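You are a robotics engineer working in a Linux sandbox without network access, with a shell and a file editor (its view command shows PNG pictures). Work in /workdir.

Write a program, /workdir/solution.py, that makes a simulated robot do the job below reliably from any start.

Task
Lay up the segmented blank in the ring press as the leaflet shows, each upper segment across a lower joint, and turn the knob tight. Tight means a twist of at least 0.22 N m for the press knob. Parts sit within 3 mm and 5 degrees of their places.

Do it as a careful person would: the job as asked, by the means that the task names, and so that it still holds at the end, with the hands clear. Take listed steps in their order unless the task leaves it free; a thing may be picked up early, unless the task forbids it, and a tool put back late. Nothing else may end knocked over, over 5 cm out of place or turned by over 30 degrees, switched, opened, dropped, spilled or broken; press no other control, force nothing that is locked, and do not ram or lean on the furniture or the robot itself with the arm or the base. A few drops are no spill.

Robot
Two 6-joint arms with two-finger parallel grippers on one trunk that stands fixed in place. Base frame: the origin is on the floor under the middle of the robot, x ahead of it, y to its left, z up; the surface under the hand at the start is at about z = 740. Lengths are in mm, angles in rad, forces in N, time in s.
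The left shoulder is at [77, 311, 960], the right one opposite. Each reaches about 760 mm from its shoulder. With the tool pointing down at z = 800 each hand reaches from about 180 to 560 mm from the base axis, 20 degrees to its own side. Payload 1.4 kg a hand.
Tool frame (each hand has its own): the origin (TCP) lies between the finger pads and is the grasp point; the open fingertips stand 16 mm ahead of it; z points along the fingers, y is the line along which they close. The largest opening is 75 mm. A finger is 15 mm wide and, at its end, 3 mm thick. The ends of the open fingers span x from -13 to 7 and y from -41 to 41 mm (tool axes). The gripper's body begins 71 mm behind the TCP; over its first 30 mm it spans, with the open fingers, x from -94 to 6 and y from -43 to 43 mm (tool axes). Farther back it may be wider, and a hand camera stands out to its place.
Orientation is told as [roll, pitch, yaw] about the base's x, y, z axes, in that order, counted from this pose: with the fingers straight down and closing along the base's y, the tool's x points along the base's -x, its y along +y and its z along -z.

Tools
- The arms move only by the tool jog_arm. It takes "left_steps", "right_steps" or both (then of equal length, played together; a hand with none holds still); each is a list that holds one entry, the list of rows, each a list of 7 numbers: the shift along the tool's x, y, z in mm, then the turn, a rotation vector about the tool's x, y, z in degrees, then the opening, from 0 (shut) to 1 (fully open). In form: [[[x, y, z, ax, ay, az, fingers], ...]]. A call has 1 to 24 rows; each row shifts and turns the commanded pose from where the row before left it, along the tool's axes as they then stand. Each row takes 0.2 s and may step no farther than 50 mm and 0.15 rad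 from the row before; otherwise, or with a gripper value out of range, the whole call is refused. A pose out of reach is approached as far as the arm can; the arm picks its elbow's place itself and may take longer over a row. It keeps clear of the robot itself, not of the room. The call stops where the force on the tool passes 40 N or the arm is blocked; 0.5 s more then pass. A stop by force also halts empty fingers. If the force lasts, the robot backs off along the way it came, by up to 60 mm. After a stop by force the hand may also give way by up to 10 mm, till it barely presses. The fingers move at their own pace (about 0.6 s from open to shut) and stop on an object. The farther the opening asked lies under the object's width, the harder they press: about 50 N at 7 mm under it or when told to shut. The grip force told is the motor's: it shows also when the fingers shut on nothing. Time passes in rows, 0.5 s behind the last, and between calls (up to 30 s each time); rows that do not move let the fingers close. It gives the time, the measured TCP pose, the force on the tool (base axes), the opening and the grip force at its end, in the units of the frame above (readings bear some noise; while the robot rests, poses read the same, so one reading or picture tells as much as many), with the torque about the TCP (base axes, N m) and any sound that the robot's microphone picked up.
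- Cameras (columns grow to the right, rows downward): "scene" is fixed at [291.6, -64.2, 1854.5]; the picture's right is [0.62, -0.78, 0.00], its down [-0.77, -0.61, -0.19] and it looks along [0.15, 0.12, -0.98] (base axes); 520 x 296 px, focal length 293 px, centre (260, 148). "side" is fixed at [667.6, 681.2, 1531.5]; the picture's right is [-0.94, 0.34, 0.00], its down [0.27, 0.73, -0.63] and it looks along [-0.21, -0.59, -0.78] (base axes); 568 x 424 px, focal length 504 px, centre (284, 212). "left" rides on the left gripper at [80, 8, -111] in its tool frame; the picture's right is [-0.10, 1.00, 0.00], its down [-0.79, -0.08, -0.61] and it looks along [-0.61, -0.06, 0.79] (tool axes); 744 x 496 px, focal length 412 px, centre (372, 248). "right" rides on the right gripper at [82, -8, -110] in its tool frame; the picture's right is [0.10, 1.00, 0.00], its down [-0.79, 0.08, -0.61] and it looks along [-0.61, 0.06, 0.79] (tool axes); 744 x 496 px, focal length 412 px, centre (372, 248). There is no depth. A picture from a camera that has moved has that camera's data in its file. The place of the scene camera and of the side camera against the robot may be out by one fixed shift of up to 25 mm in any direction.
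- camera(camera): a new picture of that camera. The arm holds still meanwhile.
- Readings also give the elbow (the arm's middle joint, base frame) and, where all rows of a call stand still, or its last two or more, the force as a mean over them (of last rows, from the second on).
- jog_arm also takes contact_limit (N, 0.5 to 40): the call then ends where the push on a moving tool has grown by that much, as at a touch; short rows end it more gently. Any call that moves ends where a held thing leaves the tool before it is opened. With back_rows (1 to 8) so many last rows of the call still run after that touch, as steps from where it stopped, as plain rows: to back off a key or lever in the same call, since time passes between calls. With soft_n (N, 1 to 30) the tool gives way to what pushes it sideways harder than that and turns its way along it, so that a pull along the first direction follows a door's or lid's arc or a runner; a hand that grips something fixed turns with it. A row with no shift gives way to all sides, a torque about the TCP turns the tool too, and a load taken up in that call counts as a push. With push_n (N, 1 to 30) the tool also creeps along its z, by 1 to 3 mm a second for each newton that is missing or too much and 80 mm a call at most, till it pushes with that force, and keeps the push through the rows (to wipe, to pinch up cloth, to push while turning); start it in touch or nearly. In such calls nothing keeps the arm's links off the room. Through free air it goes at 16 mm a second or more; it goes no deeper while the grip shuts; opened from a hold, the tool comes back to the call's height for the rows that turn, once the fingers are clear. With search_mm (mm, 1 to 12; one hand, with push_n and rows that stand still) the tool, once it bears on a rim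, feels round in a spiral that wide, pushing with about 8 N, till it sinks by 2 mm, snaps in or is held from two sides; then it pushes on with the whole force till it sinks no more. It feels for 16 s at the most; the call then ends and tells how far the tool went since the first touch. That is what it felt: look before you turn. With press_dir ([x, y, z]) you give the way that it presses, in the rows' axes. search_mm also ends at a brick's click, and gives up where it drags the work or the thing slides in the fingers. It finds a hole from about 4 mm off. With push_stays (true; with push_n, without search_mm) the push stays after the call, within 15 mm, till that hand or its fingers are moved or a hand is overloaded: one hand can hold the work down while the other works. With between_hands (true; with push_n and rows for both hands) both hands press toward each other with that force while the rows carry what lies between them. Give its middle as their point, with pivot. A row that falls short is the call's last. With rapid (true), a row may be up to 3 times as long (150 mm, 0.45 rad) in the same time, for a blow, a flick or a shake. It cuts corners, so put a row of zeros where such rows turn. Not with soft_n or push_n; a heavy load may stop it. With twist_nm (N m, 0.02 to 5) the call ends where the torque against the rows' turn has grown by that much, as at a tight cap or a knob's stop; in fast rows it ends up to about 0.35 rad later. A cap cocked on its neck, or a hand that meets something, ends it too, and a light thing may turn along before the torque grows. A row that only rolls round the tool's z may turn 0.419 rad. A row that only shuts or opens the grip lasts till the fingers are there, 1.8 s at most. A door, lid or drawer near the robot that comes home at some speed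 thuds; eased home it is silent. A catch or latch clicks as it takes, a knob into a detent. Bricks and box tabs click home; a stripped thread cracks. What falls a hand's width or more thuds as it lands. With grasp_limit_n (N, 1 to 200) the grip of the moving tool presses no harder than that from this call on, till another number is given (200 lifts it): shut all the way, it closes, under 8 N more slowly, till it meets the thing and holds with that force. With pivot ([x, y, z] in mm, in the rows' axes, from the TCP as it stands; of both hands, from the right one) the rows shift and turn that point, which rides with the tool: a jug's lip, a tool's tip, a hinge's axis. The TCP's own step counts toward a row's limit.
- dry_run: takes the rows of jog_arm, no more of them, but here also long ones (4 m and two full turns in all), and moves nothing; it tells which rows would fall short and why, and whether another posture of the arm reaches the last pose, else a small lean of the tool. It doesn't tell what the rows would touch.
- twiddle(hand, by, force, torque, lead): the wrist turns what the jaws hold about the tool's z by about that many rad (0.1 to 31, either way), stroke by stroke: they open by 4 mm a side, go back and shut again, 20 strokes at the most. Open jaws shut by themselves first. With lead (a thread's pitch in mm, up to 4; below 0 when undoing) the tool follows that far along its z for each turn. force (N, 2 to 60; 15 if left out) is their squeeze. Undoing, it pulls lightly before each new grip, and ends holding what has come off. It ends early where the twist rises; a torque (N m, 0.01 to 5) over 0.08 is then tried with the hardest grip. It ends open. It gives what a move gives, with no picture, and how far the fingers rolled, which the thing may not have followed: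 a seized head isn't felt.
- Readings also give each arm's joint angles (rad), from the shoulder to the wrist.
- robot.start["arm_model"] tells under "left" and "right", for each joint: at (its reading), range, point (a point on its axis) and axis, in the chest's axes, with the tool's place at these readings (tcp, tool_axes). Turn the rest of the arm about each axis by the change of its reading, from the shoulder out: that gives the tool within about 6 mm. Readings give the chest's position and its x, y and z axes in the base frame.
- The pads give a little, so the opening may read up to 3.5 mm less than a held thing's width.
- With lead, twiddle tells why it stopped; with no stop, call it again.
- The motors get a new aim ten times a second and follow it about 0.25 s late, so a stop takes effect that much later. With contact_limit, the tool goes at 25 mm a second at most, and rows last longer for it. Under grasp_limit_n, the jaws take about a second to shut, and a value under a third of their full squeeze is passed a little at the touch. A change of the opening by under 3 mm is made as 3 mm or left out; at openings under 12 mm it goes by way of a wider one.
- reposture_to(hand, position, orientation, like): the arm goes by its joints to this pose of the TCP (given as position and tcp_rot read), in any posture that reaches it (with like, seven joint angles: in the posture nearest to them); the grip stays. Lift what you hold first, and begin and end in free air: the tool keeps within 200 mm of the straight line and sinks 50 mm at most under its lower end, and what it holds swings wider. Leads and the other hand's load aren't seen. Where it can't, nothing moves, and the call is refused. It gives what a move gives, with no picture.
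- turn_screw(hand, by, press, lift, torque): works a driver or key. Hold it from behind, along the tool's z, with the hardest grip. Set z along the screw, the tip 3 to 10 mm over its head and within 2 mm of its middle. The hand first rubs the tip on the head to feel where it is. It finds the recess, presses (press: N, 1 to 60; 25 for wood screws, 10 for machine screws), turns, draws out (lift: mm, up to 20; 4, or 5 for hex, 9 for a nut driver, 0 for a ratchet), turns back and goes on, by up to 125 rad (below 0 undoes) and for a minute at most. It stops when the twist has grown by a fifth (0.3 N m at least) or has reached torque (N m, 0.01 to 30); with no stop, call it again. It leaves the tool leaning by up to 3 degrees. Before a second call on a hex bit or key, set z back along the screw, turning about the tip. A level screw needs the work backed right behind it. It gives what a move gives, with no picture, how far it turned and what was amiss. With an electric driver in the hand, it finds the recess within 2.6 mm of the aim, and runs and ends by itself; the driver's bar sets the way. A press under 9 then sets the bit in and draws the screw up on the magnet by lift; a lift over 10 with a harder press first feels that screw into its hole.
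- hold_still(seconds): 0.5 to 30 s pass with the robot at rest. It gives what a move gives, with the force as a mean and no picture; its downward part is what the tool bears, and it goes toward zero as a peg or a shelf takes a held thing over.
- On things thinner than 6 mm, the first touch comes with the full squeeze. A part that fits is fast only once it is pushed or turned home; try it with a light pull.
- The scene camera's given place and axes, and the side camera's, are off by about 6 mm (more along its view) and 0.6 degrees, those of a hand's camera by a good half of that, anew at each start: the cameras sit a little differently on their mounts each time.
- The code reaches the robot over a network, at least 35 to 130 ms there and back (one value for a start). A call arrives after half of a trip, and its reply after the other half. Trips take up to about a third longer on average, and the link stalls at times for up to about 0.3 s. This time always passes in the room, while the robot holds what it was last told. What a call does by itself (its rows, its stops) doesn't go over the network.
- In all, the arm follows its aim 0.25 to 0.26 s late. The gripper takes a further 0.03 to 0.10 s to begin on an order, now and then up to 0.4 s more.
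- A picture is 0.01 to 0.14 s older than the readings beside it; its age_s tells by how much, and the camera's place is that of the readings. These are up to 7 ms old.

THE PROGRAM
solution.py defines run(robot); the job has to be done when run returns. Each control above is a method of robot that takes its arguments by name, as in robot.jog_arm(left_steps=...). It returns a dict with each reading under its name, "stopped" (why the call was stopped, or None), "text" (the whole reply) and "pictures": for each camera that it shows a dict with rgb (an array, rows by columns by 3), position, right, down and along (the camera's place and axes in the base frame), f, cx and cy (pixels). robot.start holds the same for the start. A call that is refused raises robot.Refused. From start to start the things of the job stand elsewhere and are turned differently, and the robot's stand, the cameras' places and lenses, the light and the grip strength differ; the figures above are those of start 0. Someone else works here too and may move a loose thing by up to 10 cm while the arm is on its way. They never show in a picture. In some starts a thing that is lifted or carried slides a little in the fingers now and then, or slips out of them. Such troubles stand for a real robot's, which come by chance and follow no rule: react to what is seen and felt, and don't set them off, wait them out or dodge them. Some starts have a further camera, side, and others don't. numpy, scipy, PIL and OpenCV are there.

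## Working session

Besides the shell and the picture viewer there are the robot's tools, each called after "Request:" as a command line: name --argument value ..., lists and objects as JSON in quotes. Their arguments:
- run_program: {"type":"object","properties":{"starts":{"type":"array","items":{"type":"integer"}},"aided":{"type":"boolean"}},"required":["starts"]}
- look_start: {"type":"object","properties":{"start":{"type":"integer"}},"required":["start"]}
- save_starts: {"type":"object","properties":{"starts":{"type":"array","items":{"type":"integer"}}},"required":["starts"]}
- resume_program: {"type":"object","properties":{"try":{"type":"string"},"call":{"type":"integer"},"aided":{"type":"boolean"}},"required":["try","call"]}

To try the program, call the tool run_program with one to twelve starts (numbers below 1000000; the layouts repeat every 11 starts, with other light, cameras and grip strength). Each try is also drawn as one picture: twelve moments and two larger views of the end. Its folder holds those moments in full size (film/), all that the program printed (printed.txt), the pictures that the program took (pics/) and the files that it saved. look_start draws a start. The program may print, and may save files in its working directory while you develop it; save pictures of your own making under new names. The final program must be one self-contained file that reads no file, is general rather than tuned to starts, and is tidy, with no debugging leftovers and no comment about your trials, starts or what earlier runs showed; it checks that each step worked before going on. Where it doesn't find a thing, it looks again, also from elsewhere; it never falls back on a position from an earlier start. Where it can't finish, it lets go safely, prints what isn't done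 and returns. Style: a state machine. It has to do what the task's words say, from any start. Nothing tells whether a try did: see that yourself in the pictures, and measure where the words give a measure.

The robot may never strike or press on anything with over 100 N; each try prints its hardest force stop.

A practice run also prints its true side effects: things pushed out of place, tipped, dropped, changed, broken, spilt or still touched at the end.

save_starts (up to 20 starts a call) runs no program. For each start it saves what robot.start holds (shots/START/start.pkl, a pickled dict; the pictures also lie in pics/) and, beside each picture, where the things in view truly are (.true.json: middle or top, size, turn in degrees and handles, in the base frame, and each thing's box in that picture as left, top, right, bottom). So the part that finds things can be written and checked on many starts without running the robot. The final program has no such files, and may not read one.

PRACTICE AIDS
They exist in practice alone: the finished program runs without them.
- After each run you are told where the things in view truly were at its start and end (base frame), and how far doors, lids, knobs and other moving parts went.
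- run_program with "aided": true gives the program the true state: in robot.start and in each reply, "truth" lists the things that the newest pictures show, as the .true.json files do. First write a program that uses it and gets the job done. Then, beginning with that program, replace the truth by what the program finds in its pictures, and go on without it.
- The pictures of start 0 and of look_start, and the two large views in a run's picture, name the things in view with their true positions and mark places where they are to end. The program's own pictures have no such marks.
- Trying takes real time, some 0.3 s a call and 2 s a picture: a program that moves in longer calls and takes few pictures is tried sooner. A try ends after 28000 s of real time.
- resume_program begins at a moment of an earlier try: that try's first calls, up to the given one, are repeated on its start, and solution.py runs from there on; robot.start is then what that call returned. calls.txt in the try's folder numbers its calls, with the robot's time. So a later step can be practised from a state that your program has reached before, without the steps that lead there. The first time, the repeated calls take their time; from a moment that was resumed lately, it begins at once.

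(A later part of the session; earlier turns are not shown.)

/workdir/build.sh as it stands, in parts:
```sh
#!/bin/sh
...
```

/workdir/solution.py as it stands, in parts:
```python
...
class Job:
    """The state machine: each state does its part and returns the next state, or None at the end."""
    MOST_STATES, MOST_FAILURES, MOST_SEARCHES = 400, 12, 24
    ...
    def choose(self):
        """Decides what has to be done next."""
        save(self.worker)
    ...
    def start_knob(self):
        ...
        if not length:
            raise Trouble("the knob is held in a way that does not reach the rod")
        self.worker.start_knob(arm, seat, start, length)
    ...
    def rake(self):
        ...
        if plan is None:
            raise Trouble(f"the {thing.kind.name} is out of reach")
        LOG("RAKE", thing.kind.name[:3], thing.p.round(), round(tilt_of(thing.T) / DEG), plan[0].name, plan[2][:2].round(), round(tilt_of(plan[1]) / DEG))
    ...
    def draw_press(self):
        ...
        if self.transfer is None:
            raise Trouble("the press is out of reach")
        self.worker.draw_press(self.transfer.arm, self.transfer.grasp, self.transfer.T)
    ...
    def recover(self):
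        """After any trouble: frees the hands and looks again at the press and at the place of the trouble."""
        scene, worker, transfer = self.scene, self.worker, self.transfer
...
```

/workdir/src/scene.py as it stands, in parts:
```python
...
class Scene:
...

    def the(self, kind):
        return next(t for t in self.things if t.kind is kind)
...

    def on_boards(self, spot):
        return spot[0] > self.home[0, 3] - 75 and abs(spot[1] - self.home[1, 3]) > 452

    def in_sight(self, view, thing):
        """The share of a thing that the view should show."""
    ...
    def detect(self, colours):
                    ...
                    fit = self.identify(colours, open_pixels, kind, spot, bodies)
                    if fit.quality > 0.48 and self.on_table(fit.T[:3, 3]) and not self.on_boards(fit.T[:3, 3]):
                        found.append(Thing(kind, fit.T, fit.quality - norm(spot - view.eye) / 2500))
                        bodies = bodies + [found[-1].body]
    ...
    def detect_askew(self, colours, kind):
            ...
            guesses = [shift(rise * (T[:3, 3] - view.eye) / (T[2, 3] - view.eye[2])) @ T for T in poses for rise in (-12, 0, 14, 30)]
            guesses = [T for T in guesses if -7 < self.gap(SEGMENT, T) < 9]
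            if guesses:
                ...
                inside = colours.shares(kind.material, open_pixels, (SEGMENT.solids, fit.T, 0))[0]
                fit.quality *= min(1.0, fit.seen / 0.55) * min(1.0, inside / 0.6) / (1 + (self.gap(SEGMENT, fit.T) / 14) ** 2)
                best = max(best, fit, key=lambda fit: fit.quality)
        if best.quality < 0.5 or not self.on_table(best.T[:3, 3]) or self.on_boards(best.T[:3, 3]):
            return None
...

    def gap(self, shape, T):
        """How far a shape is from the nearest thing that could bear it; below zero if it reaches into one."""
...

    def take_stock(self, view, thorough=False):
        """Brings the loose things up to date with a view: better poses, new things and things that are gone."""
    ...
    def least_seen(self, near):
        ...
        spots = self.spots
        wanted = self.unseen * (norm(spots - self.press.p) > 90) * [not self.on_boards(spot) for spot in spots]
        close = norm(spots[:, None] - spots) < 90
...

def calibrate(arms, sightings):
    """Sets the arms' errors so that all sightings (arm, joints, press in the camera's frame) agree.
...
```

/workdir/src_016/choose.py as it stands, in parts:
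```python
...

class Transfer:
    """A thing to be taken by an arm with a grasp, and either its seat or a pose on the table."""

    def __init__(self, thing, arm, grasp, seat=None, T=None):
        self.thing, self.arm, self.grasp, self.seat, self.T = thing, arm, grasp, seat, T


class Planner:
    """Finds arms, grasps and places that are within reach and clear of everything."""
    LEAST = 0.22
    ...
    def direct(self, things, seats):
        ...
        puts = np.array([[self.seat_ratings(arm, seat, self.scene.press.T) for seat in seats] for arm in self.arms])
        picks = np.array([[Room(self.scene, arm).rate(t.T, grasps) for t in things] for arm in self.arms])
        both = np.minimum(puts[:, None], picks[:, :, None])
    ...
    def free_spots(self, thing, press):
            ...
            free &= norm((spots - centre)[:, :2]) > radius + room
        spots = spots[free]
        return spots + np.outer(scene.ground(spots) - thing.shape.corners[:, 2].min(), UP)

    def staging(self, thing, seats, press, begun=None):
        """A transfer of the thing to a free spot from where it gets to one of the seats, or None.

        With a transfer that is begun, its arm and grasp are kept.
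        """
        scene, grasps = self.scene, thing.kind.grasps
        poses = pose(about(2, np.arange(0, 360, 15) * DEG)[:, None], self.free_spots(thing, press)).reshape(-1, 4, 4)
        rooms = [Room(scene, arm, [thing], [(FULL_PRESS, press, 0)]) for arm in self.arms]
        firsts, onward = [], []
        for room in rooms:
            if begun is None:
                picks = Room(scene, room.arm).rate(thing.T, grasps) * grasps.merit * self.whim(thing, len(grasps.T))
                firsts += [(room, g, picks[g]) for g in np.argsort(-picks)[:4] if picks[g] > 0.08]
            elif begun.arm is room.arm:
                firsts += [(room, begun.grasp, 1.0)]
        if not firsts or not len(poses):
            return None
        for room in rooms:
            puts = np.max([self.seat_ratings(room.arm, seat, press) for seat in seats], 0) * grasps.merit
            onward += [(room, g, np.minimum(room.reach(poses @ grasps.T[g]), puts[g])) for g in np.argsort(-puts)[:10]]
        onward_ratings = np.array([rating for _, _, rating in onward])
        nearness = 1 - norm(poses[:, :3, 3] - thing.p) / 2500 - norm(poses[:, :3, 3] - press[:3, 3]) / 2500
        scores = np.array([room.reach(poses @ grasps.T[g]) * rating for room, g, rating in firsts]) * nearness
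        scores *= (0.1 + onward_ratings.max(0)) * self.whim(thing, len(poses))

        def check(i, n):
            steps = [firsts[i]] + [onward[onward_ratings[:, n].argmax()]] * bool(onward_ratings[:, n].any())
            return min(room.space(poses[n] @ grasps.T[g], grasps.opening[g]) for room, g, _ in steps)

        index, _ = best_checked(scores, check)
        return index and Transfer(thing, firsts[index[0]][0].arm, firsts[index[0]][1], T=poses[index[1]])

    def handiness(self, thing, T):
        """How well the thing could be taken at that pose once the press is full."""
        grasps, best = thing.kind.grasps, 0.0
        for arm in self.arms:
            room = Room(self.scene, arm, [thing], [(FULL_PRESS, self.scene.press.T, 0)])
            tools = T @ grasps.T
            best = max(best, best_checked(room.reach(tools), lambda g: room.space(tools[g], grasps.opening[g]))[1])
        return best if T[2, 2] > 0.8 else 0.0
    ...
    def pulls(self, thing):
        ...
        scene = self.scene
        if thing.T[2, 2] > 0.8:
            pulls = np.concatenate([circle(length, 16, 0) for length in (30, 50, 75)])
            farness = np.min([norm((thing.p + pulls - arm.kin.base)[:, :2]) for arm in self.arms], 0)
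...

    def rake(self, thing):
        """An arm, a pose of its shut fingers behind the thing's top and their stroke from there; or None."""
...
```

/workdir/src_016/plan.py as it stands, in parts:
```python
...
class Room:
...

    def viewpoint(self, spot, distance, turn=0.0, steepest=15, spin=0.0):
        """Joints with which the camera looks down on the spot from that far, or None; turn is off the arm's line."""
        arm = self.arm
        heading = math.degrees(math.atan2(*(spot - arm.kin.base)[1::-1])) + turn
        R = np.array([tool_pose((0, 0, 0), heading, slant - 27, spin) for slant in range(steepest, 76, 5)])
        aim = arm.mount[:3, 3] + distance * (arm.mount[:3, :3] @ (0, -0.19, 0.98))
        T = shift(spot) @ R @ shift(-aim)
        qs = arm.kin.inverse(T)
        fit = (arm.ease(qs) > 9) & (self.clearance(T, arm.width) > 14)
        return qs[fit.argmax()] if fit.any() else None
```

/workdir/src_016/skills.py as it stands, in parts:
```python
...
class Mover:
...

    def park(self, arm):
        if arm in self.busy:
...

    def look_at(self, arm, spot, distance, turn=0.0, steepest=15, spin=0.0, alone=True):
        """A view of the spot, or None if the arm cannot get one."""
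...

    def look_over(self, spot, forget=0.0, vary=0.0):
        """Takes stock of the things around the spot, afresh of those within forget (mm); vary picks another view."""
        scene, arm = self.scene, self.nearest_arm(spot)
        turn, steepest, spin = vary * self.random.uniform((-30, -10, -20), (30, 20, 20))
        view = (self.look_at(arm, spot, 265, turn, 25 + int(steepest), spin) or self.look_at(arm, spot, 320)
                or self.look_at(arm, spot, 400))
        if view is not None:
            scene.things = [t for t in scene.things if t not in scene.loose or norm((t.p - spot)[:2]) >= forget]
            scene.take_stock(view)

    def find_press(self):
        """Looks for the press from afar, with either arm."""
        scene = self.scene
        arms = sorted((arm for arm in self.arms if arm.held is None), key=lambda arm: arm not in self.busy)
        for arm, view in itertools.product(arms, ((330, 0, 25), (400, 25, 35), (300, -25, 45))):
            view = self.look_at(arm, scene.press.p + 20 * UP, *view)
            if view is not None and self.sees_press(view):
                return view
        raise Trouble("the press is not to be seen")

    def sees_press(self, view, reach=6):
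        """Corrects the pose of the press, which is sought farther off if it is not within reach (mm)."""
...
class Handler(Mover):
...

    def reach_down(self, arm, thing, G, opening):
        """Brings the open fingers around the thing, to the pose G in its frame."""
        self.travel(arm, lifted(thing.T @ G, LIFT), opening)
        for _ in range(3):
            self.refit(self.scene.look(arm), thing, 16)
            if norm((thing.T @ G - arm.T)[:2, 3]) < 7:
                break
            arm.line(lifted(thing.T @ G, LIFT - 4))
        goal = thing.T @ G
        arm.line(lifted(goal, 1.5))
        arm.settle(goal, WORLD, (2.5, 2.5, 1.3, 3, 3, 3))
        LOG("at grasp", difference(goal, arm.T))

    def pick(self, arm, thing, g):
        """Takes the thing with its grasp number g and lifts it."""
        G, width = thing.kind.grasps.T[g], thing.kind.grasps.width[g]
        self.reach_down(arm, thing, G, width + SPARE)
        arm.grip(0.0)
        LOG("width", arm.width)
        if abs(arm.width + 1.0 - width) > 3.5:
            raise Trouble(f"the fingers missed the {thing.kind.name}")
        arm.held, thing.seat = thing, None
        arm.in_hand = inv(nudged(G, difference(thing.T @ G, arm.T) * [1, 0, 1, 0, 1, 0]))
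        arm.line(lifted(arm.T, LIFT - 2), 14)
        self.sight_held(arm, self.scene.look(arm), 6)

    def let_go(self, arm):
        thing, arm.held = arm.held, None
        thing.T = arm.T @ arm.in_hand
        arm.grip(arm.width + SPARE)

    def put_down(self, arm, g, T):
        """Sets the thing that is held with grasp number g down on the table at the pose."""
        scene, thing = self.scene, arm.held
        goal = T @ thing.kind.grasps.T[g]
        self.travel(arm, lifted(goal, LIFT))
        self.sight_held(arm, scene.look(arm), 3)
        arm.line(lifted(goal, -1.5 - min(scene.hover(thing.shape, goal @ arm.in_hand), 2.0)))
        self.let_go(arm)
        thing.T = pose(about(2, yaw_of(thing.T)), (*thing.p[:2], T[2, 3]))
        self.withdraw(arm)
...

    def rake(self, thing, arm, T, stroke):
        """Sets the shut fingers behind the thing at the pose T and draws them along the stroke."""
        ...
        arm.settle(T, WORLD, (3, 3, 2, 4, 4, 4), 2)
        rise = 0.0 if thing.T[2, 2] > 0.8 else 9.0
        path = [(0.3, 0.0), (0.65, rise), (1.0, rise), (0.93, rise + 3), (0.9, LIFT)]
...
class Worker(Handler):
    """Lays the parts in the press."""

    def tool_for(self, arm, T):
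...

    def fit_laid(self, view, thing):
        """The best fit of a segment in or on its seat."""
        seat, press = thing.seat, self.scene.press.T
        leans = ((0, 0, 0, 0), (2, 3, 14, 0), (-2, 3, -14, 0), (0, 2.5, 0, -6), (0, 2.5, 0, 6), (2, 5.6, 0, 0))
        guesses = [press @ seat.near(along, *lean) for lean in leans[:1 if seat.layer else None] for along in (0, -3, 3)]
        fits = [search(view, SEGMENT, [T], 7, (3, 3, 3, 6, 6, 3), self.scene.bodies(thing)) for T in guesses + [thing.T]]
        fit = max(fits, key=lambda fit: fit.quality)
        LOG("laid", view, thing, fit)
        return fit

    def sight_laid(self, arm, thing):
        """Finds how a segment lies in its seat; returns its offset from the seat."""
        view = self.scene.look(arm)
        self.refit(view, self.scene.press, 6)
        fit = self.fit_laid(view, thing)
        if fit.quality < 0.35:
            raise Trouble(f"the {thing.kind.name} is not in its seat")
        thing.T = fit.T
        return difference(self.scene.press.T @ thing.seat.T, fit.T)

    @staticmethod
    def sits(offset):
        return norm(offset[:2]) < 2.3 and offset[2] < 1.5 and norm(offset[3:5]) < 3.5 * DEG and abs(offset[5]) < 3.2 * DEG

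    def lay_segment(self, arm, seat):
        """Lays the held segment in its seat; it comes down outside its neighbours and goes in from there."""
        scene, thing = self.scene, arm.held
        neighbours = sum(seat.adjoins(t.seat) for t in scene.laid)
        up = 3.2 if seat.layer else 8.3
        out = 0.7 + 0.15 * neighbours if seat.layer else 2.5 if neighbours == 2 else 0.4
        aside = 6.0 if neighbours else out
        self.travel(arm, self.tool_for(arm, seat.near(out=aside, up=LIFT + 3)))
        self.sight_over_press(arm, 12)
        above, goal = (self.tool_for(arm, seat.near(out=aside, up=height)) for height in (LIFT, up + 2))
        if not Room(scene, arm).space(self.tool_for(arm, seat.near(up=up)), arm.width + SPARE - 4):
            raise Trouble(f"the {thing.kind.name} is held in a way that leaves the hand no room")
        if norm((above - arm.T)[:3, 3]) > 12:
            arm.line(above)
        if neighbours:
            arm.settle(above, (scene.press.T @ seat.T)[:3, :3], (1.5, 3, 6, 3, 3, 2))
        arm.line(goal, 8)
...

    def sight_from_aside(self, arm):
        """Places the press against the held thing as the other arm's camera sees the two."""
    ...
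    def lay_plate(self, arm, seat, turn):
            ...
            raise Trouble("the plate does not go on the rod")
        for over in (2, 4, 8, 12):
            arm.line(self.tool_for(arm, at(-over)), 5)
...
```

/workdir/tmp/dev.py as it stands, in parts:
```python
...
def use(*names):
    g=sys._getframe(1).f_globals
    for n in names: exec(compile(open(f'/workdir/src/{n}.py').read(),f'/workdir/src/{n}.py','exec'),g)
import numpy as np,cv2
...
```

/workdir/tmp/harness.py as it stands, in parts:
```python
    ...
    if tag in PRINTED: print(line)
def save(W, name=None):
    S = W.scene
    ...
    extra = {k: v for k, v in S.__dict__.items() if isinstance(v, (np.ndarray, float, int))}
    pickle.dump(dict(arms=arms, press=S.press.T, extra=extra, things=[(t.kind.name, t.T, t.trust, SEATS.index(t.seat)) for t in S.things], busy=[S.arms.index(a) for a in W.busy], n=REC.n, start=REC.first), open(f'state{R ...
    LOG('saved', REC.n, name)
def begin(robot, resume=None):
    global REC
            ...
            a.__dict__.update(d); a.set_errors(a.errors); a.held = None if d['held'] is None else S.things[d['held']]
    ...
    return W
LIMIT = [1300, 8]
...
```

View /workdir/tmp/m.png

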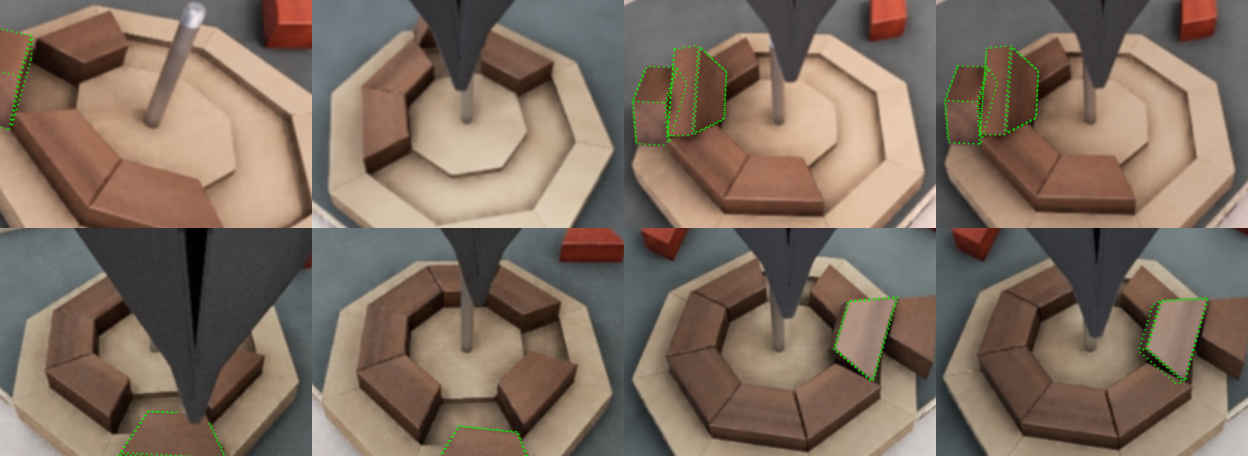

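```bash
cd /workdir; cat > tmp/ed.py <<'E'
def sub(f, a, b, n=1):
    f = '/workdir/src/' + f + '.py'
    s = open(f).read(); assert s.count(a) >= 1, (f, a[:80]); open(f, 'w').write(s.replace(a, b) if n == 0 else s.replace(a, b, n))
def between(f, a, b, new):
    """replace from the start of a up to (not including) b; b None = end of file"""
    f = '/workdir/src/' + f + '.py'
    s = open(f).read(); i = s.index(a); j = len(s) if b is None else s.index(b, i + 1); open(f, 'w').write(s[:i] + new + s[j:])
E
cat > tmp/x1.py <<'E'
from ed import *
sub('scene', '''                    if fit.quality > 0.48 and self.on_table(fit.T[:3, 3]) and not self.on_boards(fit.T[:3, 3]):
''', '''                    if fit.quality > 0.48 and self.may_lie(fit.T[:3, 3]) and self.gap(kind.shape, fit.T, fixed) > -7:
''')
sub('scene', 'if -7 < self.gap(SEGMENT, T) < 9]', 'if -7 < self.gap(SEGMENT, T, known) < 9]')
sub('scene', '''                fit.quality *= min(1.0, fit.seen / 0.55) * min(1.0, inside / 0.6) / (1 + (self.gap(SEGMENT, fit.T) / 14) ** 2)
''', '''                fit.quality *= min(1.0, fit.seen / 0.55) * min(1.0, inside / 0.6)
                fit.quality /= 1 + (self.gap(SEGMENT, fit.T, known) / 14) ** 2
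''')
sub('scene', 'if best.quality < 0.5 or not self.on_table(best.T[:3, 3]) or self.on_boards(best.T[:3, 3]):', 'if best.quality < 0.5 or not self.may_lie(best.T[:3, 3]):')
between('scene', '    def gap(self', '    def take_stock', '''    def gap(self, shape, T, bodies):
        """How far a shape is from the ground or the nearest of the bodies; below zero if it reaches into one."""
        pts = apply(T, shape.dots)
        near = [(s, inv(B)) for solids, B, _ in bodies if norm(B[:3, 3] - T[:3, 3]) < 150 for s in solids]
        return min([self.hover(shape, T)] + [s.distance(apply(back, pts)).min() for s, back in near])

''')
between('scene', '    def on_boards(self', '    def in_sight', '''    def may_lie(self, pts):
        """Whether the points are on the table and off the boards at its sides."""
        boards = (pts[..., 0] > self.home[0, 3] - 75) & (np.abs(pts[..., 1] - self.home[1, 3]) > 452)
        return self.on_table(pts) & ~boards

''')
sub('scene', "wanted = self.unseen * (norm(spots - self.press.p) > 90) * [not self.on_boards(spot) for spot in spots]", "wanted = self.unseen * (norm(spots - self.press.p) > 90) * self.may_lie(spots)")

# ---- plan
sub('plan', '''    def viewpoint(self, spot, distance, turn=0.0, steepest=15, spin=0.0):
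        """Joints with which the camera looks down on the spot from that far, or None; turn is off the arm's line."""
''', '''    def viewpoint(self, spot, distance, turn, steepest, spin, opening):
        """Joints with which the camera looks down on the spot from that far, or None; turn is off the arm's line."""
''')
sub('plan', "aim = arm.mount[:3, 3] + distance * (arm.mount[:3, :3] @ (0, -0.19, 0.98))", "aim = arm.mount[:3, 3] + distance * (arm.mount[:3, :3] @ unit((0, -0.12 if opening else -0.19, 1)))")
sub('plan', "(self.clearance(T, arm.width) > 14)", "(self.clearance(T, max(arm.width, opening)) > 14)")

# ---- choose
between('choose', 'class Transfer:', 'class Planner', '''class Transfer:
    """A thing to be taken by an arm with one of its grasps, and either its seat or its stance on the table."""

    def __init__(self, thing, arm=None, grasp=None, seat=None, T=None):
        self.thing, self.arm, self.grasp, self.seat, self.T = thing, arm, grasp, seat, T
        self.grasps, self.in_stance = thing.grasps, thing.in_stance


''')
sub('choose', "Room(self.scene, arm).rate(t.T, grasps) for t in things]", "Room(self.scene, arm).rate(t.stance, grasps) for t in things]")
sub('choose', '''        spots = spots[free]
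        return spots + np.outer(scene.ground(spots) - thing.shape.corners[:, 2].min(), UP)
''', '''        return spots[free] + np.outer(scene.ground(spots[free]), UP)
''')
between('choose', '    def staging(self', '    def handiness', '''    def staging(self, thing, seats, press, begun=None):
        """A transfer of the thing to a free spot from where it gets to one of the seats, or None.

        With a transfer that is begun, its arm and grasp are kept.
        """
        scene, transfer = self.scene, begun or Transfer(thing)
        grasps, flat = transfer.grasps, thing.kind.grasps
        spots = self.free_spots(thing, press) - apply(transfer.in_stance, thing.shape.corners)[:, 2].min() * UP
        poses = pose(about(2, np.arange(0, 360, 15) * DEG)[:, None], spots).reshape(-1, 4, 4)
        rooms = [Room(scene, arm, [thing], [(FULL_PRESS, press, 0)]) for arm in self.arms]
        firsts, onward = [], []
        for room in rooms:
            if begun is None:
                picks = Room(scene, room.arm).rate(thing.stance, grasps) * grasps.merit * self.whim(thing, len(grasps.T))
                firsts += [(room, grasps, g, picks[g]) for g in np.argsort(-picks)[:4] if picks[g] > 0.08]
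            elif begun.arm is room.arm:
                firsts += [(room, grasps, begun.grasp, 1.0)]
        if not firsts or not len(poses):
            return None
        for room in rooms:
            puts = np.max([self.seat_ratings(room.arm, seat, press) for seat in seats], 0) * flat.merit
            onward += [(room, flat, g, np.minimum(room.reach(poses @ flat.T[g]), puts[g])) for g in np.argsort(-puts)[:10]]
        onward_ratings = np.array([step[3] for step in onward])
        nearness = 1 - norm(poses[:, :3, 3] - thing.p) / 2500 - norm(poses[:, :3, 3] - press[:3, 3]) / 2500
        scores = np.array([room.reach(poses @ grasps.T[g]) * rating for room, _, g, rating in firsts]) * nearness
        scores *= (0.1 + onward_ratings.max(0)) * self.whim(thing, len(poses))

        def check(i, n):
            steps = [firsts[i]] + [onward[onward_ratings[:, n].argmax()]] * bool(onward_ratings[:, n].any())
            return min(room.space(poses[n] @ among.T[g], among.opening[g]) for room, among, g, _ in steps)

        index, _ = best_checked(scores, check)
        if index is None:
            return None
        room, _, transfer.grasp, _ = firsts[index[0]]
        transfer.arm, transfer.seat, transfer.T = room.arm, None, poses[index[1]]
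        return transfer

''')
sub('choose', "        if thing.T[2, 2] > 0.8:\n            pulls", "        if thing.upright:\n            pulls")

# ---- skills
between('skills', '    def look_at(self', '    def calibrate', '''    def look_at(self, arm, spot, distance, turn=0.0, steepest=15, spin=0.0, opening=0.0, alone=True):
        """A view of the spot, or None if the arm cannot get one."""
        if alone:
            self.park(self.scene.other(arm))
        q = self.room(arm).viewpoint(spot, distance, turn, steepest, spin, opening)
        if q is None:
            return None
        self.move(arm, q)
        if arm.opening != opening:
            arm.grip(opening)
        return self.scene.look(arm)

''')
between('skills', '    def look_over(self', '    def sees_press', '''    def look_over(self, spot, forget=0.0, vary=0.0):
        """Takes stock of the things around the spot, afresh of those within forget (mm); vary picks another view."""
        scene, arm = self.scene, self.nearest_arm(spot)
        turn, steepest, spin = vary * self.random.uniform((-30, -10, -20), (30, 20, 20))
        view = (self.look_at(arm, spot, 265, turn, 25 + int(steepest), spin) or self.look_at(arm, spot, 320)
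                or self.look_at(arm, spot, 400))
        if view is not None:
            scene.forget([t for t in scene.loose if norm((t.p - spot)[:2]) < forget])
            scene.take_stock(view, thorough=True)

    def look_over_press(self, arm):
        """Finds the press from afar, and takes stock of what lies on it and around it."""
        scene, other = self.scene, self.scene.other(arm)
        turn, steepest = self.random.uniform((-25, 20), (25, 45))
        for eye, view in itertools.product((arm, other), ((290, turn, int(steepest)), (330, 0, 25), (400, 25, 35))):
            view = self.look_at(eye, scene.press.p + 25 * UP, *view, opening=Arm.OPEN)
            if view is not None and self.sees_press(view, 12):
                return scene.take_stock(view, thorough=True)
        raise Trouble("the press is not to be seen")

''')
sub('scene', '''    def the(self, kind):''', '''    def forget(self, things):
        self.things = [t for t in self.things if t not in things]

    def the(self, kind):''')
between('skills', '    def reach_down(self', '    def rake(self', '''    def reach_down(self, arm, thing, G, opening):
        """Brings the open fingers around the thing, to the pose G in the frame of its stance."""
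        grasps = thing.grasps
        self.travel(arm, lifted(thing.stance @ G, LIFT), opening)
        for _ in range(3):
            self.refit(self.scene.look(arm), thing, 16)
            if thing.grasps is not grasps:
                raise Trouble(f"the {thing.kind.name} does not lie as it seemed to")
            if norm((thing.stance @ G - arm.T)[:2, 3]) < 7:
                break
            arm.line(lifted(thing.stance @ G, LIFT - 4))
        goal = thing.stance @ G
        arm.line(lifted(goal, 2.5))
        arm.settle(goal, WORLD, (2.5, 2.5, 1.5, 3, 3, 3))
        LOG("at grasp", difference(goal, arm.T))

    def pick(self, arm, thing, g):
        """Takes the thing with its grasp number g and lifts it."""
        G, width = thing.grasps.T[g], thing.grasps.width[g]
        self.reach_down(arm, thing, G, width + SPARE)
        arm.grip(0.0)
        LOG("width", arm.width)
        if abs(arm.width + 1.0 - width) > 3.5:
            raise Trouble(f"the fingers missed the {thing.kind.name}")
        arm.held, thing.seat = thing, None
        arm.in_hand = inv(nudged(G, difference(thing.stance @ G, arm.T) * [1, 0, 1, 0, 1, 0])) @ thing.in_stance
        arm.line(lifted(arm.T, LIFT - 2), 14)
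        self.sight_held(arm, self.scene.look(arm), 6)

    def let_go(self, arm):
        thing, arm.held = arm.held, None
        thing.T = arm.T @ arm.in_hand
        arm.grip(arm.width + SPARE)

    def put_down(self, arm, goal, T):
        """Sets the held thing down on the table, with the tool at the goal and the thing near the pose T."""
        scene, thing = self.scene, arm.held
        self.travel(arm, lifted(goal, LIFT))
        self.sight_held(arm, scene.look(arm), 3)
        arm.line(lifted(goal, -1.0 - min(scene.hover(thing.shape, goal @ arm.in_hand), 2.0)))
        self.let_go(arm)
        thing.T = pose(T[:3, :3], (*thing.p[:2], T[2, 3]))
        self.withdraw(arm)
        self.refit(scene.look(arm), thing, 8)

''')
sub('skills', "rise = 0.0 if thing.T[2, 2] > 0.8 else 9.0", "rise = 0.0 if thing.upright else 9.0")
between('skills', '    def fit_laid(self', '    def sight_from_aside', '''    def fit_laid(self, view, thing):
        """The best fit of a segment in or on its seat, and whether it lies flat there."""
        seat, press, others = thing.seat, self.scene.press.T, self.scene.bodies(thing)
        places = [press @ seat.near(along, 0.7 * seat.layer) for along in (0, -2, 2)]
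        spread = (2, 2, 0.3, 0.3, 0.3, 3) if seat.layer else (1, 0.6, 0.3, 0.3, 0.3, 1)
        flat = search(view, SEGMENT, places, 4 + 3 * seat.layer, spread, others, places[0][:3, :3])
        leans = ((1.5, 3, 14, 0), (-1.5, 3, -14, 0), (0, 2.5, 0, -6), (0, 2.5, 0, 6), (2, 5.6, 0, 0))
        if seat.layer:
            leans = ((-5, 0, 0, 0), (6, 0, 0, 0), (2, 6, 0, 14), (2, 6, 0, -14))
        fits = [search(view, SEGMENT, [press @ seat.near(0, *lean)], 7, (3, 3, 3, 6, 6, 3), others) for lean in leans]
        fit = max(fits, key=lambda fit: fit.quality)
        LOG("fits", flat.quality, difference(press @ seat.T, flat.T), fit.quality, difference(press @ seat.T, fit.T))
        fit = flat if flat.quality > fit.quality - 0.06 else fit
        LOG("laid", view, thing, fit)
        offset = difference(press @ seat.T, fit.T)
        return fit, offset, fit.quality > 0.33 and offset[2] < 1.8 and norm(offset[3:5]) < 4 * DEG

    def lay_segment(self, arm, seat):
        """Lays the held segment in its seat; it comes down outside its neighbours and goes in from there."""
        scene, thing = self.scene, arm.held
        neighbours = sum(seat.adjoins(t.seat) for t in scene.laid)
        up, out = (4.5, 0.6 + 0.2 * neighbours) if seat.layer else (9.3, 0.0)
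        aside = 6.5 if neighbours else out
        self.travel(arm, self.tool_for(arm, seat.near(out=aside, up=LIFT + 3)))
        self.sight_over_press(arm, 12)
        if not Room(scene, arm).space(self.tool_for(arm, seat.near(up=up)), arm.width + SPARE - 4):
            raise Trouble(f"the {thing.kind.name} is held in a way that leaves the hand no room")
        for attempt in range(2):
            above = self.tool_for(arm, seat.near(out=aside, up=LIFT))
            if attempt or norm((above - arm.T)[:3, 3]) > 12:
                arm.line(above)
            if neighbours:
                arm.settle(above, (scene.press.T @ seat.T)[:3, :3], (1.5, 3, 6, 3, 3, 2))
            goal = self.tool_for(arm, seat.near(out=aside, up=up + 2))
            arm.line(goal, 8)
            if (arm.T - goal)[2, 3] < 7.5:
                break
        else:
            raise Trouble(f"something is in the way of the {thing.kind.name}")
        self.hold_at(arm, seat.near(out=out, up=up), (0.8, 0.65, 2.0, 2.5, 1.5, 1.3), self.sight_over_press, 5)
        LOG("rel", difference(scene.press.T @ seat.T, thing.T))
        self.let_go(arm)
        thing.seat, thing.T = seat, scene.press.T @ seat.T
        view = scene.look(arm)
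        self.refit(view, scene.press, 6)
        fit, offset, flat = self.fit_laid(view, thing)
        LOG("LAID", thing.kind.name[:3], SEATS.index(seat), offset, flat)
        if not flat or norm(offset[:2]) > 4.5:
            thing.seat, thing.T, thing.failures = None, fit.T, thing.failures + 1
        self.withdraw(arm)

    def inspect(self, layer):
        """Looks at a layer with both cameras and frees the seats whose segments do not sit; tells whether all do."""
        scene = self.scene
        sightings = {thing: [] for thing in scene.laid if thing.seat.layer == layer}
        for arm in sorted(self.arms, key=lambda arm: arm not in self.busy):
            view = self.look_at(arm, scene.press.p + 30 * UP, 245, steepest=20, opening=Arm.OPEN)
            if view is not None and self.sees_press(view, 12):
                for thing, seen in sightings.items():
                    seen.append(self.fit_laid(view, thing))
        for thing, seen in sightings.items():
            if not seen:
                raise Trouble("the press is not to be seen")
            weights = np.array([(fit.quality * fit.seen + 0.01) ** 3 for fit, _, _ in seen])
            offsets, flats = (np.array([sighting[i] for sighting in seen]) for i in (1, 2))
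            offset = np.average(offsets, 0, weights * np.where(flats, 1.0, 0.3))
            LOG("insp", SEATS.index(thing.seat), *[x for s in seen for x in (s[0].quality, s[0].seen, s[1])])
            thing.T = nudged(scene.press.T @ thing.seat.T, offset)
            if weights @ flats < 0.25 * weights.sum() or norm(offset[:2]) > 2.3 or abs(offset[5]) > 3.5 * DEG:
                LOG("UNSEATED", SEATS.index(thing.seat), offset)
                thing.seat, thing.failures = None, thing.failures + 1
        return all(thing.seat for thing in sightings)

''')
between('skills', '        for over in (2, 4, 8, 12):', None, '''        for over in (0, 3, 7, 12):
            before = height()
            arm.line(self.tool_for(arm, at(-over)), 5)
            self.sight_from_aside(arm)
            LOG("PLATE", difference(scene.press.T @ at(0), thing.T))
            if height() < 1.5 or before - 1.0 < height() < 4.0:
                break
        self.let_go(arm)
        thing.seat, thing.T = seat, scene.press.T @ at(0)
        self.withdraw(arm)
        view = scene.look(scene.other(arm))
        self.refit(view, scene.press, 16)
        self.refit(view, thing, 6)
        LOG("LAID plate", difference(scene.press.T @ at(0), thing.T))
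        if height() > 3.5 or tilt_of(thing.T) > 4 * DEG:
            thing.seat = None
            raise Trouble("the plate does not lie flat on the ring")
        thing.T = pose(about(2, yaw_of(thing.T)), thing.p)

    def sight_over_plate(self, arm, reach=6):
        """Finds the plate's hub, and with it the rod, and the knob if it is held, with the hand's own camera."""
        scene = self.scene
        view, plate = scene.look(arm), scene.the(TOP_PLATE)
        if arm.held is not None:
            self.sight_held(arm, view, 3)
        guesses = [shift(unit(plate.p - view.eye) * depth) @ plate.T for depth in reach * np.array([0, -0.5, 0.5, -1, 1])]
        others = scene.bodies(plate, *(t for t in scene.laid if t.shape is SEGMENT))
        fit = search(view, PLATE, guesses, int(reach * view.scale_at(plate.p)), (reach, reach, 4, 1, 1, 0.1), others, keep=5)
        LOG("plate", view, plate, fit)
        if fit.quality < 0.45:
            raise Trouble("the plate is not where it was")
        scene.move_press(shift(apply(fit.T, PLATE_TOP * UP) - apply(plate.T, PLATE_TOP * UP)) @ scene.press.T)
        return view

    def turn_knob(self, arm, degrees, drift, step):
        """Turns the gripped knob clockwise about the rod, aiming to drift meanwhile; tells whether the twist rose."""
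        knob, before = self.scene.the(STAR_KNOB), arm.T
        shares = np.linspace(0, 1, int(degrees / 8) + 2)[1:]
        shifts = np.outer(shares, drift - degrees * PITCH / 360 * UP)
        poses = pose(about(2, -shares * degrees * DEG), knob.p + shifts) @ shift(-knob.p) @ before
        try:
            arm.trace(poses, step, twist_nm=self.TWIST)
        except Stopped as stop:
            LOG("TWIST", stop, arm.moment * 100)
            if "torque" not in str(stop):
                raise
            return True
        finally:
            knob.T = rigid(arm.T @ inv(before) @ knob.T)
        return False

    def start_knob(self, arm, seat, start, length):
        """Sets the held knob on the rod's end and gives it a first turn, which a light pull has to prove."""
        scene, knob = self.scene, arm.held

        def at(up):
            return turned(seat.near(up=seat.travel + up), start)

        def height():
            self.sight_over_plate(arm)
            LOG("KNOB", difference(scene.press.T @ at(0), knob.T))
            return difference(scene.press.T @ at(0), knob.T)[2]

        self.travel(arm, self.tool_for(arm, at(22)))
        self.sight_over_plate(arm, 12)
        for _ in range(5):
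            arm.line(self.tool_for(arm, at(9)), 6)
            self.hold_at(arm, at(4), (0.7, 0.7, 1.8, 1.5, 1.5, 8), self.sight_over_plate, 5)
            arm.line(self.tool_for(arm, at(-5)), 3)
            height()
            self.turn_knob(arm, min(length, 60), -4 * UP, 25)
            low, T = height(), arm.T
            arm.line(lifted(T, 6), 3)
            if height() < min(low + 1.5, 2.0):
                arm.line(T, 3)
                self.let_go(arm)
                knob.seat = seat
                return self.withdraw(arm)
            arm.line(lifted(arm.T, 6))
        raise Trouble("the knob does not take the thread")

    def sight_knob(self, arm):
        """Finds the knob on the rod; returns its offset from its seat on the hub."""
        scene, knob = self.scene, self.scene.the(STAR_KNOB)
        view = self.sight_over_plate(arm, 10)
        place = scene.press.T @ knob.seat.T
        level = pose(about(2, yaw_of(knob.T)), (*place[:2, 3], knob.p[2]))
        fit = search(view, KNOB, list(turned(level, (0, -15, 15, 30))), 8, (1.5, 1.5, 3, 1, 1, 15), scene.bodies(knob), keep=4)
        LOG("knob", view, knob, fit)
        if fit.quality < 0.4:
            raise Trouble("the knob is not on the rod")
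        knob.T = pose(about(2, yaw_of(fit.T)), fit.T[:3, 3])
        return difference(place, knob.T)

    def tighten(self, arm, G, start, length):
        """Turns the knob stroke by stroke; tells whether it is down on the hub and has twice stopped the hand."""
        scene, knob = self.scene, self.scene.the(STAR_KNOB)
        LOG("STROKES", arm.name, round(tilt_of(G) / DEG), start, length)

        def tool(turn, up=0.0):
            return pose(about(2, yaw_of(scene.press.T) + turn * DEG), knob.p + up * UP) @ G

        self.travel(arm, tool(start, 25), KNOB_OPENING)
        self.sight_knob(arm)
        arm.line(tool(start))
        home, bias, stops = knob.p, -2.0 * UP, 0
        for _ in range(self.MOST_STROKES):
            offset = self.sight_knob(arm)
            turn = start - (start + 12 - offset[5] / DEG) % 60 + 12
            if abs(turn - start) > 14:
                arm.line(tool(turn))
            arm.settle(tool(turn), WORLD, (2, 2, 2.2, 4, 4, 5), 2)
            arm.grip(0.0)
            if not 32 < arm.width < 43:
                raise Trouble("the fingers missed the knob")
            before, degrees = knob.T, 30.0 if stops else max(turn - start + length, 20.0)
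            homeward = np.clip(0.5 * (home - knob.p), -4, 4) * (1, 1, 0)
            stopped = self.turn_knob(arm, degrees, (bias + homeward) * degrees / length, 9 if stops else 36)
            done, moved = -wrap(yaw_of(knob.T) - yaw_of(before)) / DEG, (knob.T - before)[:3, 3]
            LOG("STROKE", offset, round(turn - start), arm.width, round(done), moved, bias, scene.press.p[:2], arm.moment * 100)
            scene.move_press(shift(moved * (1, 1, 0)) @ scene.press.T)
            knob.T = pose(about(2, yaw_of(knob.T)), before[:3, 3] + moved * (1, 1, 0) - done * PITCH / 360 * UP)
            if done > 0.7 * length:
                bias = np.clip(bias + 0.6 * np.r_[(homeward - moved)[:2], -max(moved[2], 0.0)], -9, 9)
            arm.grip(KNOB_OPENING)
            stops = stops + 1 if stopped and done < 15 else int(stopped)
            if stops >= 2 and offset[2] < 3.0:
                return True
            arm.trace([tool(t) for t in np.linspace(turn - done, start, 12)[1:]], 48)
        return False
''')
sub('skills', '''    """Lays the parts in the press."""
''', '''    """Lays the parts in the press and turns the knob."""
    TWIST, MOST_STROKES = 0.3, 36
''')
E
cd tmp; python3 x1.py; cd ..
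cat > src/job.py <<'E'


# --------------------------------------------------------------------------- the job

class Job:
    """The state machine: each state does its part and returns the next state, or None at the end."""
    MOST_STATES, MOST_FAILURES, MOST_SEARCHES = 500, 12, 27

    def __init__(self, worker):
        self.worker, self.scene = worker, worker.scene
        self.planner = Planner(self.scene)
        self.transfer, self.press_goal = None, None
        self.inspected, self.tight, self.undone = set(), False, "the work took too many steps"
        self.calibrations = self.searches = self.troubles_in_a_row = 0
        self.spot = np.array([570, 0, MAT_Z])

    def run(self, state):
        for _ in range(self.MOST_STATES):
            if state is None:
                break
            try:
                LOG("state", state.__name__)
                state = state()
                self.troubles_in_a_row = 0
            except Trouble as trouble:
                LOG("TROUBLE", trouble)
                self.troubles_in_a_row += 1
                state = self.recover if self.troubles_in_a_row < 6 else self.give_up(trouble)
            if STOP(self): break  # dev
        self.finish()

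    def give_up(self, why):
        self.undone = why

    def calibrate(self):
        self.calibrations += 1
        if self.worker.calibrate() or self.calibrations > 3:
            return self.survey if self.scene.press is not None else self.give_up("the press was not found")
        return self.calibrate

    def survey(self):
        self.worker.survey()
        LOG("FOUND", len(self.scene.things), [k.name for k in self.scene.missing()])
        return self.choose

    def search(self):
        """Looks on the press, or where the table has been seen least."""
        self.searches += 1
        if self.searches % 3 == 0:
            self.worker.look_over_press(self.scene.arms[self.searches % 2])
        else:
            self.worker.look_over(self.scene.least_seen(self.spot), vary=1.0)
        LOG("SEARCH", [k.name for k in self.scene.missing()])
        return self.choose

    def choose(self):
        """Decides what has to be done next."""
        save(self.worker, self)  # dev
        scene, planner = self.scene, self.planner
        self.transfer, seats = None, scene.next_seats()
        if not seats:
            return self.tighten
        for thing in [scene.press, *scene.things]:
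            if thing.failures > self.MOST_FAILURES:
                return self.give_up(f"the {thing.kind.name} could not be handled")
        kind = seats[0].kind
        things = [t for t in scene.loose if t.kind is kind]
        if not scene.missing():
            self.searches = 0
        elif self.searches < (self.MOST_SEARCHES // 3 if things else self.MOST_SEARCHES):
            return self.search
        if not things:
            return self.give_up(f"no further {kind.name} was found")
        if scene.strays:
            return self.bring([max(scene.strays, key=lambda t: t.p[2] - 5 * t.failures)], seats)
        if kind in (MAPLE, PADAUK, TOP_PLATE) and kind not in self.inspected and not any(t.kind is kind for t in scene.laid):
            return self.inspect
        if self.press_goal is None and planner.press_ease(scene.press.T[None])[0] < 12 - 2 * scene.press.failures:
            self.press_goal = planner.working_pose()
        if self.press_goal is not None:
            blockers = planner.blockers(self.press_goal)
            return self.shift_aside(blockers[0]) if blockers else self.draw_press
        for thing in scene.loose:
            if thing.failures < self.MOST_FAILURES / 2 and planner.handiness(thing, thing.T) < 0.3:
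                return self.shift_aside(thing)
        return self.bring(things, seats)

    def bring(self, things, seats):
        """Has one of the things laid in one of the seats, or else put where it can be taken from."""
        ready = [t for t in things if t.kind is seats[0].kind and t.upright]
        self.transfer = self.planner.direct(ready, seats) if ready else None
        if self.transfer is not None:
            return self.pick
        return self.shift_aside(min(things, key=lambda t: norm(t.p - self.scene.press.p) + 100 * t.failures))

    def staging(self, thing, begun=None):
        scene = self.scene
        seats = next(step for step in [scene.next_seats(), *map(scene.open_seats, LEAFLET)] if step and step[0].kind is thing.kind)
        return self.planner.staging(thing, seats, scene.press.T if self.press_goal is None else self.press_goal, begun)

    def shift_aside(self, thing):
        """Has the thing put on a free spot; it is raked if it has to topple or cannot be grasped."""
        thing.failures += 0.5
        astray = thing in self.scene.strays
        self.transfer = self.staging(thing) if thing.upright or astray else None
        if self.transfer is not None:
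            return self.pick
        self.transfer, self.spot = Transfer(thing), thing.p
        if astray and self.scene.press.failures < self.MOST_FAILURES / 3:
            self.scene.press.failures += 1
            raise Trouble(f"the {thing.kind.name} on the press cannot be grasped")
        return self.rake

    def pick(self):
        transfer = self.transfer
        self.spot = transfer.thing.p
        LOG("pick", transfer.thing.kind.name[:3], transfer.thing.p.round(), transfer.arm.name, transfer.grasp, transfer.seat and SEATS.index(transfer.seat))
        self.worker.pick(transfer.arm, transfer.thing, transfer.grasp)
        if transfer.seat is None:
            return self.put_down
        return {TOP_PLATE: self.lay_plate, STAR_KNOB: self.start_knob}.get(transfer.thing.kind, self.lay_segment)

    def put_down(self):
        transfer = self.transfer
        self.spot = transfer.T[:3, 3]
        self.worker.put_down(transfer.arm, transfer.T @ transfer.grasps.T[transfer.grasp], transfer.T @ transfer.in_stance)
        LOG("STAGED", transfer.thing.kind.name[:3], transfer.thing.p.round())
        return self.choose

    def lay_segment(self):
        self.inspected.clear()
        self.spot = self.scene.press.p
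        self.worker.lay_segment(self.transfer.arm, self.transfer.seat)
        return self.choose

    def inspect(self):
        if self.worker.inspect(max(t.seat.layer for t in self.scene.laid)):
            self.inspected.add(self.scene.next_seats()[0].kind)
        return self.choose

    def lay_plate(self):
        arm, seat = self.transfer.arm, self.transfer.seat
        self.spot = self.scene.press.p
        self.worker.lay_plate(arm, seat, self.planner.best_turn(arm, seat))
        return self.choose

    def start_knob(self):
        arm, seat = self.transfer.arm, self.transfer.seat
        start, length, _ = self.planner.swing(arm, inv(arm.in_hand), seat.travel + 22)
        if not length:
            raise Trouble("the knob is held in a way that does not reach the rod")
        self.spot = self.scene.press.p
        self.worker.start_knob(arm, seat, start, length)
        return self.choose

    def tighten(self):
        knob = self.scene.the(STAR_KNOB)
        self.transfer, self.spot = Transfer(knob), self.scene.press.p
        arm, G, start, length = self.planner.knob_stroke()
        if not length or knob.failures > self.MOST_FAILURES:
            return self.give_up("the knob could not be turned")
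        self.tight = self.worker.tighten(arm, G, start, length)
        LOG("TIGHT", self.tight)
        PROBE(self, arm, G, start)  # dev
        return None if self.tight else self.give_up("the knob does not get tight")

    def rake(self):
        thing = self.transfer.thing
        plan = self.planner.rake(thing)
        if plan is None:
            raise Trouble(f"the {thing.kind.name} is out of reach")
        before = thing.p  # dev
        LOG("RAKE", thing.kind.name[:3], thing.p.round(), round(tilt_of(thing.T) / DEG), plan[0].name, plan[2][:2].round(), round(tilt_of(plan[1]) / DEG))
        self.worker.rake(thing, *plan)
        self.worker.look_over(thing.p, 30, vary=0.5)
        LOG("  NOW", *[(t.p - before, round(tilt_of(t.T) / DEG)) for t in self.scene.loose if t.kind is thing.kind and norm(t.p - thing.p) < 80])
        return self.choose

    def draw_press(self):
        self.transfer, self.press_goal = self.planner.rod_grasp(self.press_goal), None
        self.spot = self.scene.press.p
        self.scene.press.failures += 1
        if self.transfer is None:
            raise Trouble("the press is out of reach")
        self.worker.draw_press(self.transfer.arm, self.transfer.grasp, self.transfer.T)
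        return self.choose

    def recover(self):
        """After any trouble: frees the hands and looks again at the press and at the place of the trouble."""
        scene, worker, transfer = self.scene, self.worker, self.transfer
        if scene.press is None:
            return self.calibrate
        if transfer is not None:
            transfer.thing.failures += 1
        for arm in scene.arms:
            if arm.held is not None and arm.width < 12:
                LOG("LOST", arm.held.kind.name)
                scene.forget([arm.held])
                self.spot, arm.held = arm.T[:3, 3] * (1, 1, 0) + MAT_Z * UP, None
                scene.unseen[:] = 1.0
            worker.clear(arm)
        if transfer is not None and transfer.arm is not None and transfer.arm.held is not None:
            if self.staging(transfer.thing, transfer) is None:
                return self.give_up(f"there is no room to put the {transfer.thing.kind.name} down")
            return self.put_back
        return self.look_again

    def put_back(self):
        self.put_down()
        return self.look_again

    def look_again(self):
        scene = self.scene
        self.transfer, self.searches = None, 0
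        self.inspected.clear()
        scene.forget(scene.strays)
        if norm((self.spot - scene.press.p)[:2]) > 90:
            self.worker.look_over(self.spot, 35, vary=1.0)
        self.worker.look_over_press(scene.arms[self.worker.random.integers(2)])
        return self.choose

    def finish(self):
        """Takes the hands away, empty, and tells what is not done."""
        for arm in self.scene.arms:
            try:
                self.worker.clear(arm)
                if arm.held is not None:
                    self.worker.set_aside(arm)
                self.worker.park(arm)
            except Trouble as trouble:
                print(f"The {arm.name} hand is not clear: {trouble}.")
        if not self.tight:
            left = [seat.kind.name for step in LEAFLET for seat in self.scene.open_seats(step)]
            print(f"Not done: {self.undone}. Not laid: {', '.join(left) or 'nothing'}. The knob is not known to be tight.")
E
cat > tmp/x2.py <<'E'
from ed import *
sub('skills', '''    def park(self, arm):''', '''    def clear(self, arm):
        """Lets go of anything that the hand does not carry, and takes it up out of the work."""
        if arm.held is None and arm.opening == 0 and arm.width > 3:
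            arm.grip(arm.width + SPARE)
        if arm in self.busy and arm.T[2, 3] < MAT_Z + ROD_TOP + 30:
            self.withdraw(arm)

    def park(self, arm):''')
sub('skills', '''    def rake(self, thing, arm, T, stroke):''', '''    def set_aside(self, arm):
        """Sets the held thing down as it is turned, on the freest spot of the table within reach."""
        scene, thing = self.scene, arm.held
        tools = shift(scene.spots - (arm.T @ arm.in_hand)[:3, 3]) @ arm.T
        tools = shift(-np.outer(scene.hover(thing.shape, tools @ arm.in_hand), UP)) @ tools
        room = Room(scene, arm)
        free = room.reach(tools) * scene.may_lie(scene.spots) * room.gaps(scene.spots + 12 * UP)
        goal = tools[(free + 0.01 * room.reach(tools)).argmax()]
        self.put_down(arm, goal, goal @ arm.in_hand)

    def rake(self, thing, arm, T, stroke):''')
E
cd tmp; python3 x2.py; cd ..
python3 - <<'E'
s=open('/workdir/tmp/harness.py').read()
s=s.replace("def save(W, name=None):","def save(W, J=None):")
s=s.replace("things=[(t.kind.name, t.T, t.trust, SEATS.index(t.seat)) for t in S.things],","things=[(t.kind.name, t.T, t.trust, SEATS.index(t.seat)) for t in S.things], job=J and dict(inspected=[k.name for k in J.inspected], searches=J.searches, spot=J.spot, pf=S.press.failures, f=[t.failures for t in S.things]),")
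s=s.replace("    LOG('saved', REC.n, name)\n","    LOG('saved', REC.n)\n")
s=s.replace("        W.busy = [S.arms[i] for i in D['busy']]\n","        W.busy = [S.arms[i] for i in D['busy']]; W.saved = D.get('job')\n")
s=s.replace("LIMIT = [1300, 8]","LIMIT = [1900, 10]")
s+='''def PROBE(*a): pass
def job_of(W):
    J = Job(W); d = getattr(W, 'saved', None)
    if d:
        J.inspected = {k for k in PARTS if k.name in d['inspected']}; J.searches = d['searches']; J.spot = d['spot']; W.scene.press.failures = d['pf']
        for t, f in zip(W.scene.things, d['f']): t.failures = f
    return J
RESUME = None
def run(robot):
    W = begin(robot, RESUME); J = job_of(W)
    if RESUME: return J.run(J.choose)
    for a in W.scene.arms: a.mount = find_mount(a, robot.start['pictures'][a.name]).T
    J.run(J.calibrate)
'''
open('/workdir/tmp/harness.py','w').write(s)
s=open('/workdir/tmp/lm.py').read()
s=s.replace("g['Scene'].take_stock=lambda s,v:None","g['Scene'].take_stock=lambda s,v,thorough=False:None")
s=s.replace("g['Worker'].fit_laid=lambda W,v,t:Fit(W.scene.press.T@t.seat.T,.9,1)","g['Worker'].fit_laid=lambda W,v,t:(Fit(W.scene.press.T@t.seat.T,.9,1),np.zeros(6),True)")
s=s.replace("    t0=time.time();","""    tk=g['Worker'].turn_knob;cnt=[0]
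    def turn(W,arm,deg,drift,step):
        cnt[0]+=1;stop=cnt[0]>19;tk(W,arm,5 if stop else deg,drift,step);want[0]=36;return stop
    g['Worker'].turn_knob=turn
    ss=g['Worker'].sight_over_plate
    def sop(W,arm,reach=6):
        v=ss(W,arm,reach)
        if arm.held is not None and cnt[0]: arm.held.T=W.scene.press.T@g['LEAFLET'][-1][0].near(up=8)
        return v
    g['Worker'].sight_over_plate=sop
    t0=time.time();""")
open('/workdir/tmp/lm.py','w').write(s)
E
./build.sh tmp/harness.py; time python3 tmp/lm.py 5 2>&1 | tail -12; grep -E '\] +[A-Z]' /tmp/mock/start5/log.txt | cut -c1-120 | tail -12
```

```text
mock 5 t 950 calls 379 pics 161 cpu 16
[477 816s] STROKE [  0.    0.   -3.4  -0.   -0.  -30. ] 0 36 120 [ 0.   0.  -2.4] [ 0.  0. -2.] [507.5 -50.5] [0 0 0]
[483 829s] STROKE [   0.     0.    -3.8    0.    -0.  -150. ] 0 36 120 [ 0.   0.  -2.4] [ 0.  0. -2.] [507.5 -50.5] [0 0
[489 843s] STROKE [ 0.   0.  -4.2 -0.   0.  90. ] 0 36 120 [ 0.   0.  -2.4] [ 0.  0. -2.] [507.5 -50.5] [0 0 0]
[495 856s] STROKE [  0.    0.   -4.6  -0.   -0.  -30. ] 0 36 120 [ 0.   0.  -2.4] [ 0.  0. -2.] [507.5 -50.5] [0 0 0]
[501 869s] STROKE [   0.    0.   -5.    0.   -0. -150.] 0 36 120 [ 0.   0.  -2.4] [ 0.  0. -2.] [507.5 -50.5] [0 0 0]
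[507 883s] STROKE [ 0.   0.  -5.5 -0.   0.  90. ] 0 36 120 [ 0.   0.  -2.4] [ 0.  0. -2.] [507.5 -50.5] [0 0 0]
[513 896s] STROKE [  0.    0.   -5.9  -0.   -0.  -30. ] 0 36 120 [ 0.   0.  -2.4] [ 0.  0. -2.] [507.5 -50.5] [0 0 0]
[519 910s] STROKE [   0.     0.    -6.3    0.    -0.  -150. ] 0 36 120 [ 0.   0.  -2.4] [ 0.  0. -2.] [507.5 -50.5] [0 0
[525 923s] STROKE [ 0.   0.  -6.7 -0.   0.  90. ] 0 36 120 [ 0.   0.  -2.4] [ 0.  0. -2.] [507.5 -50.5] [0 0 0]
[530 932s] STROKE [  0.    0.   -7.1  -0.   -0.  -30. ] 0 36 5 [-0.  0. -2.] [ 0.  0. -2.] [507.5 -50.5] [0 0 0]
[536 940s] STROKE [  0.    0.   -7.1  -0.   -0.  -35. ] -5 36 5 [-0.  -0.  -0.5] [ 0.  0. -2.] [507.5 -50.5] [0 0 0]
[537 941s] TIGHT True
real	0m16.891s
user	0m16.305s
sys	0m0.594s
```

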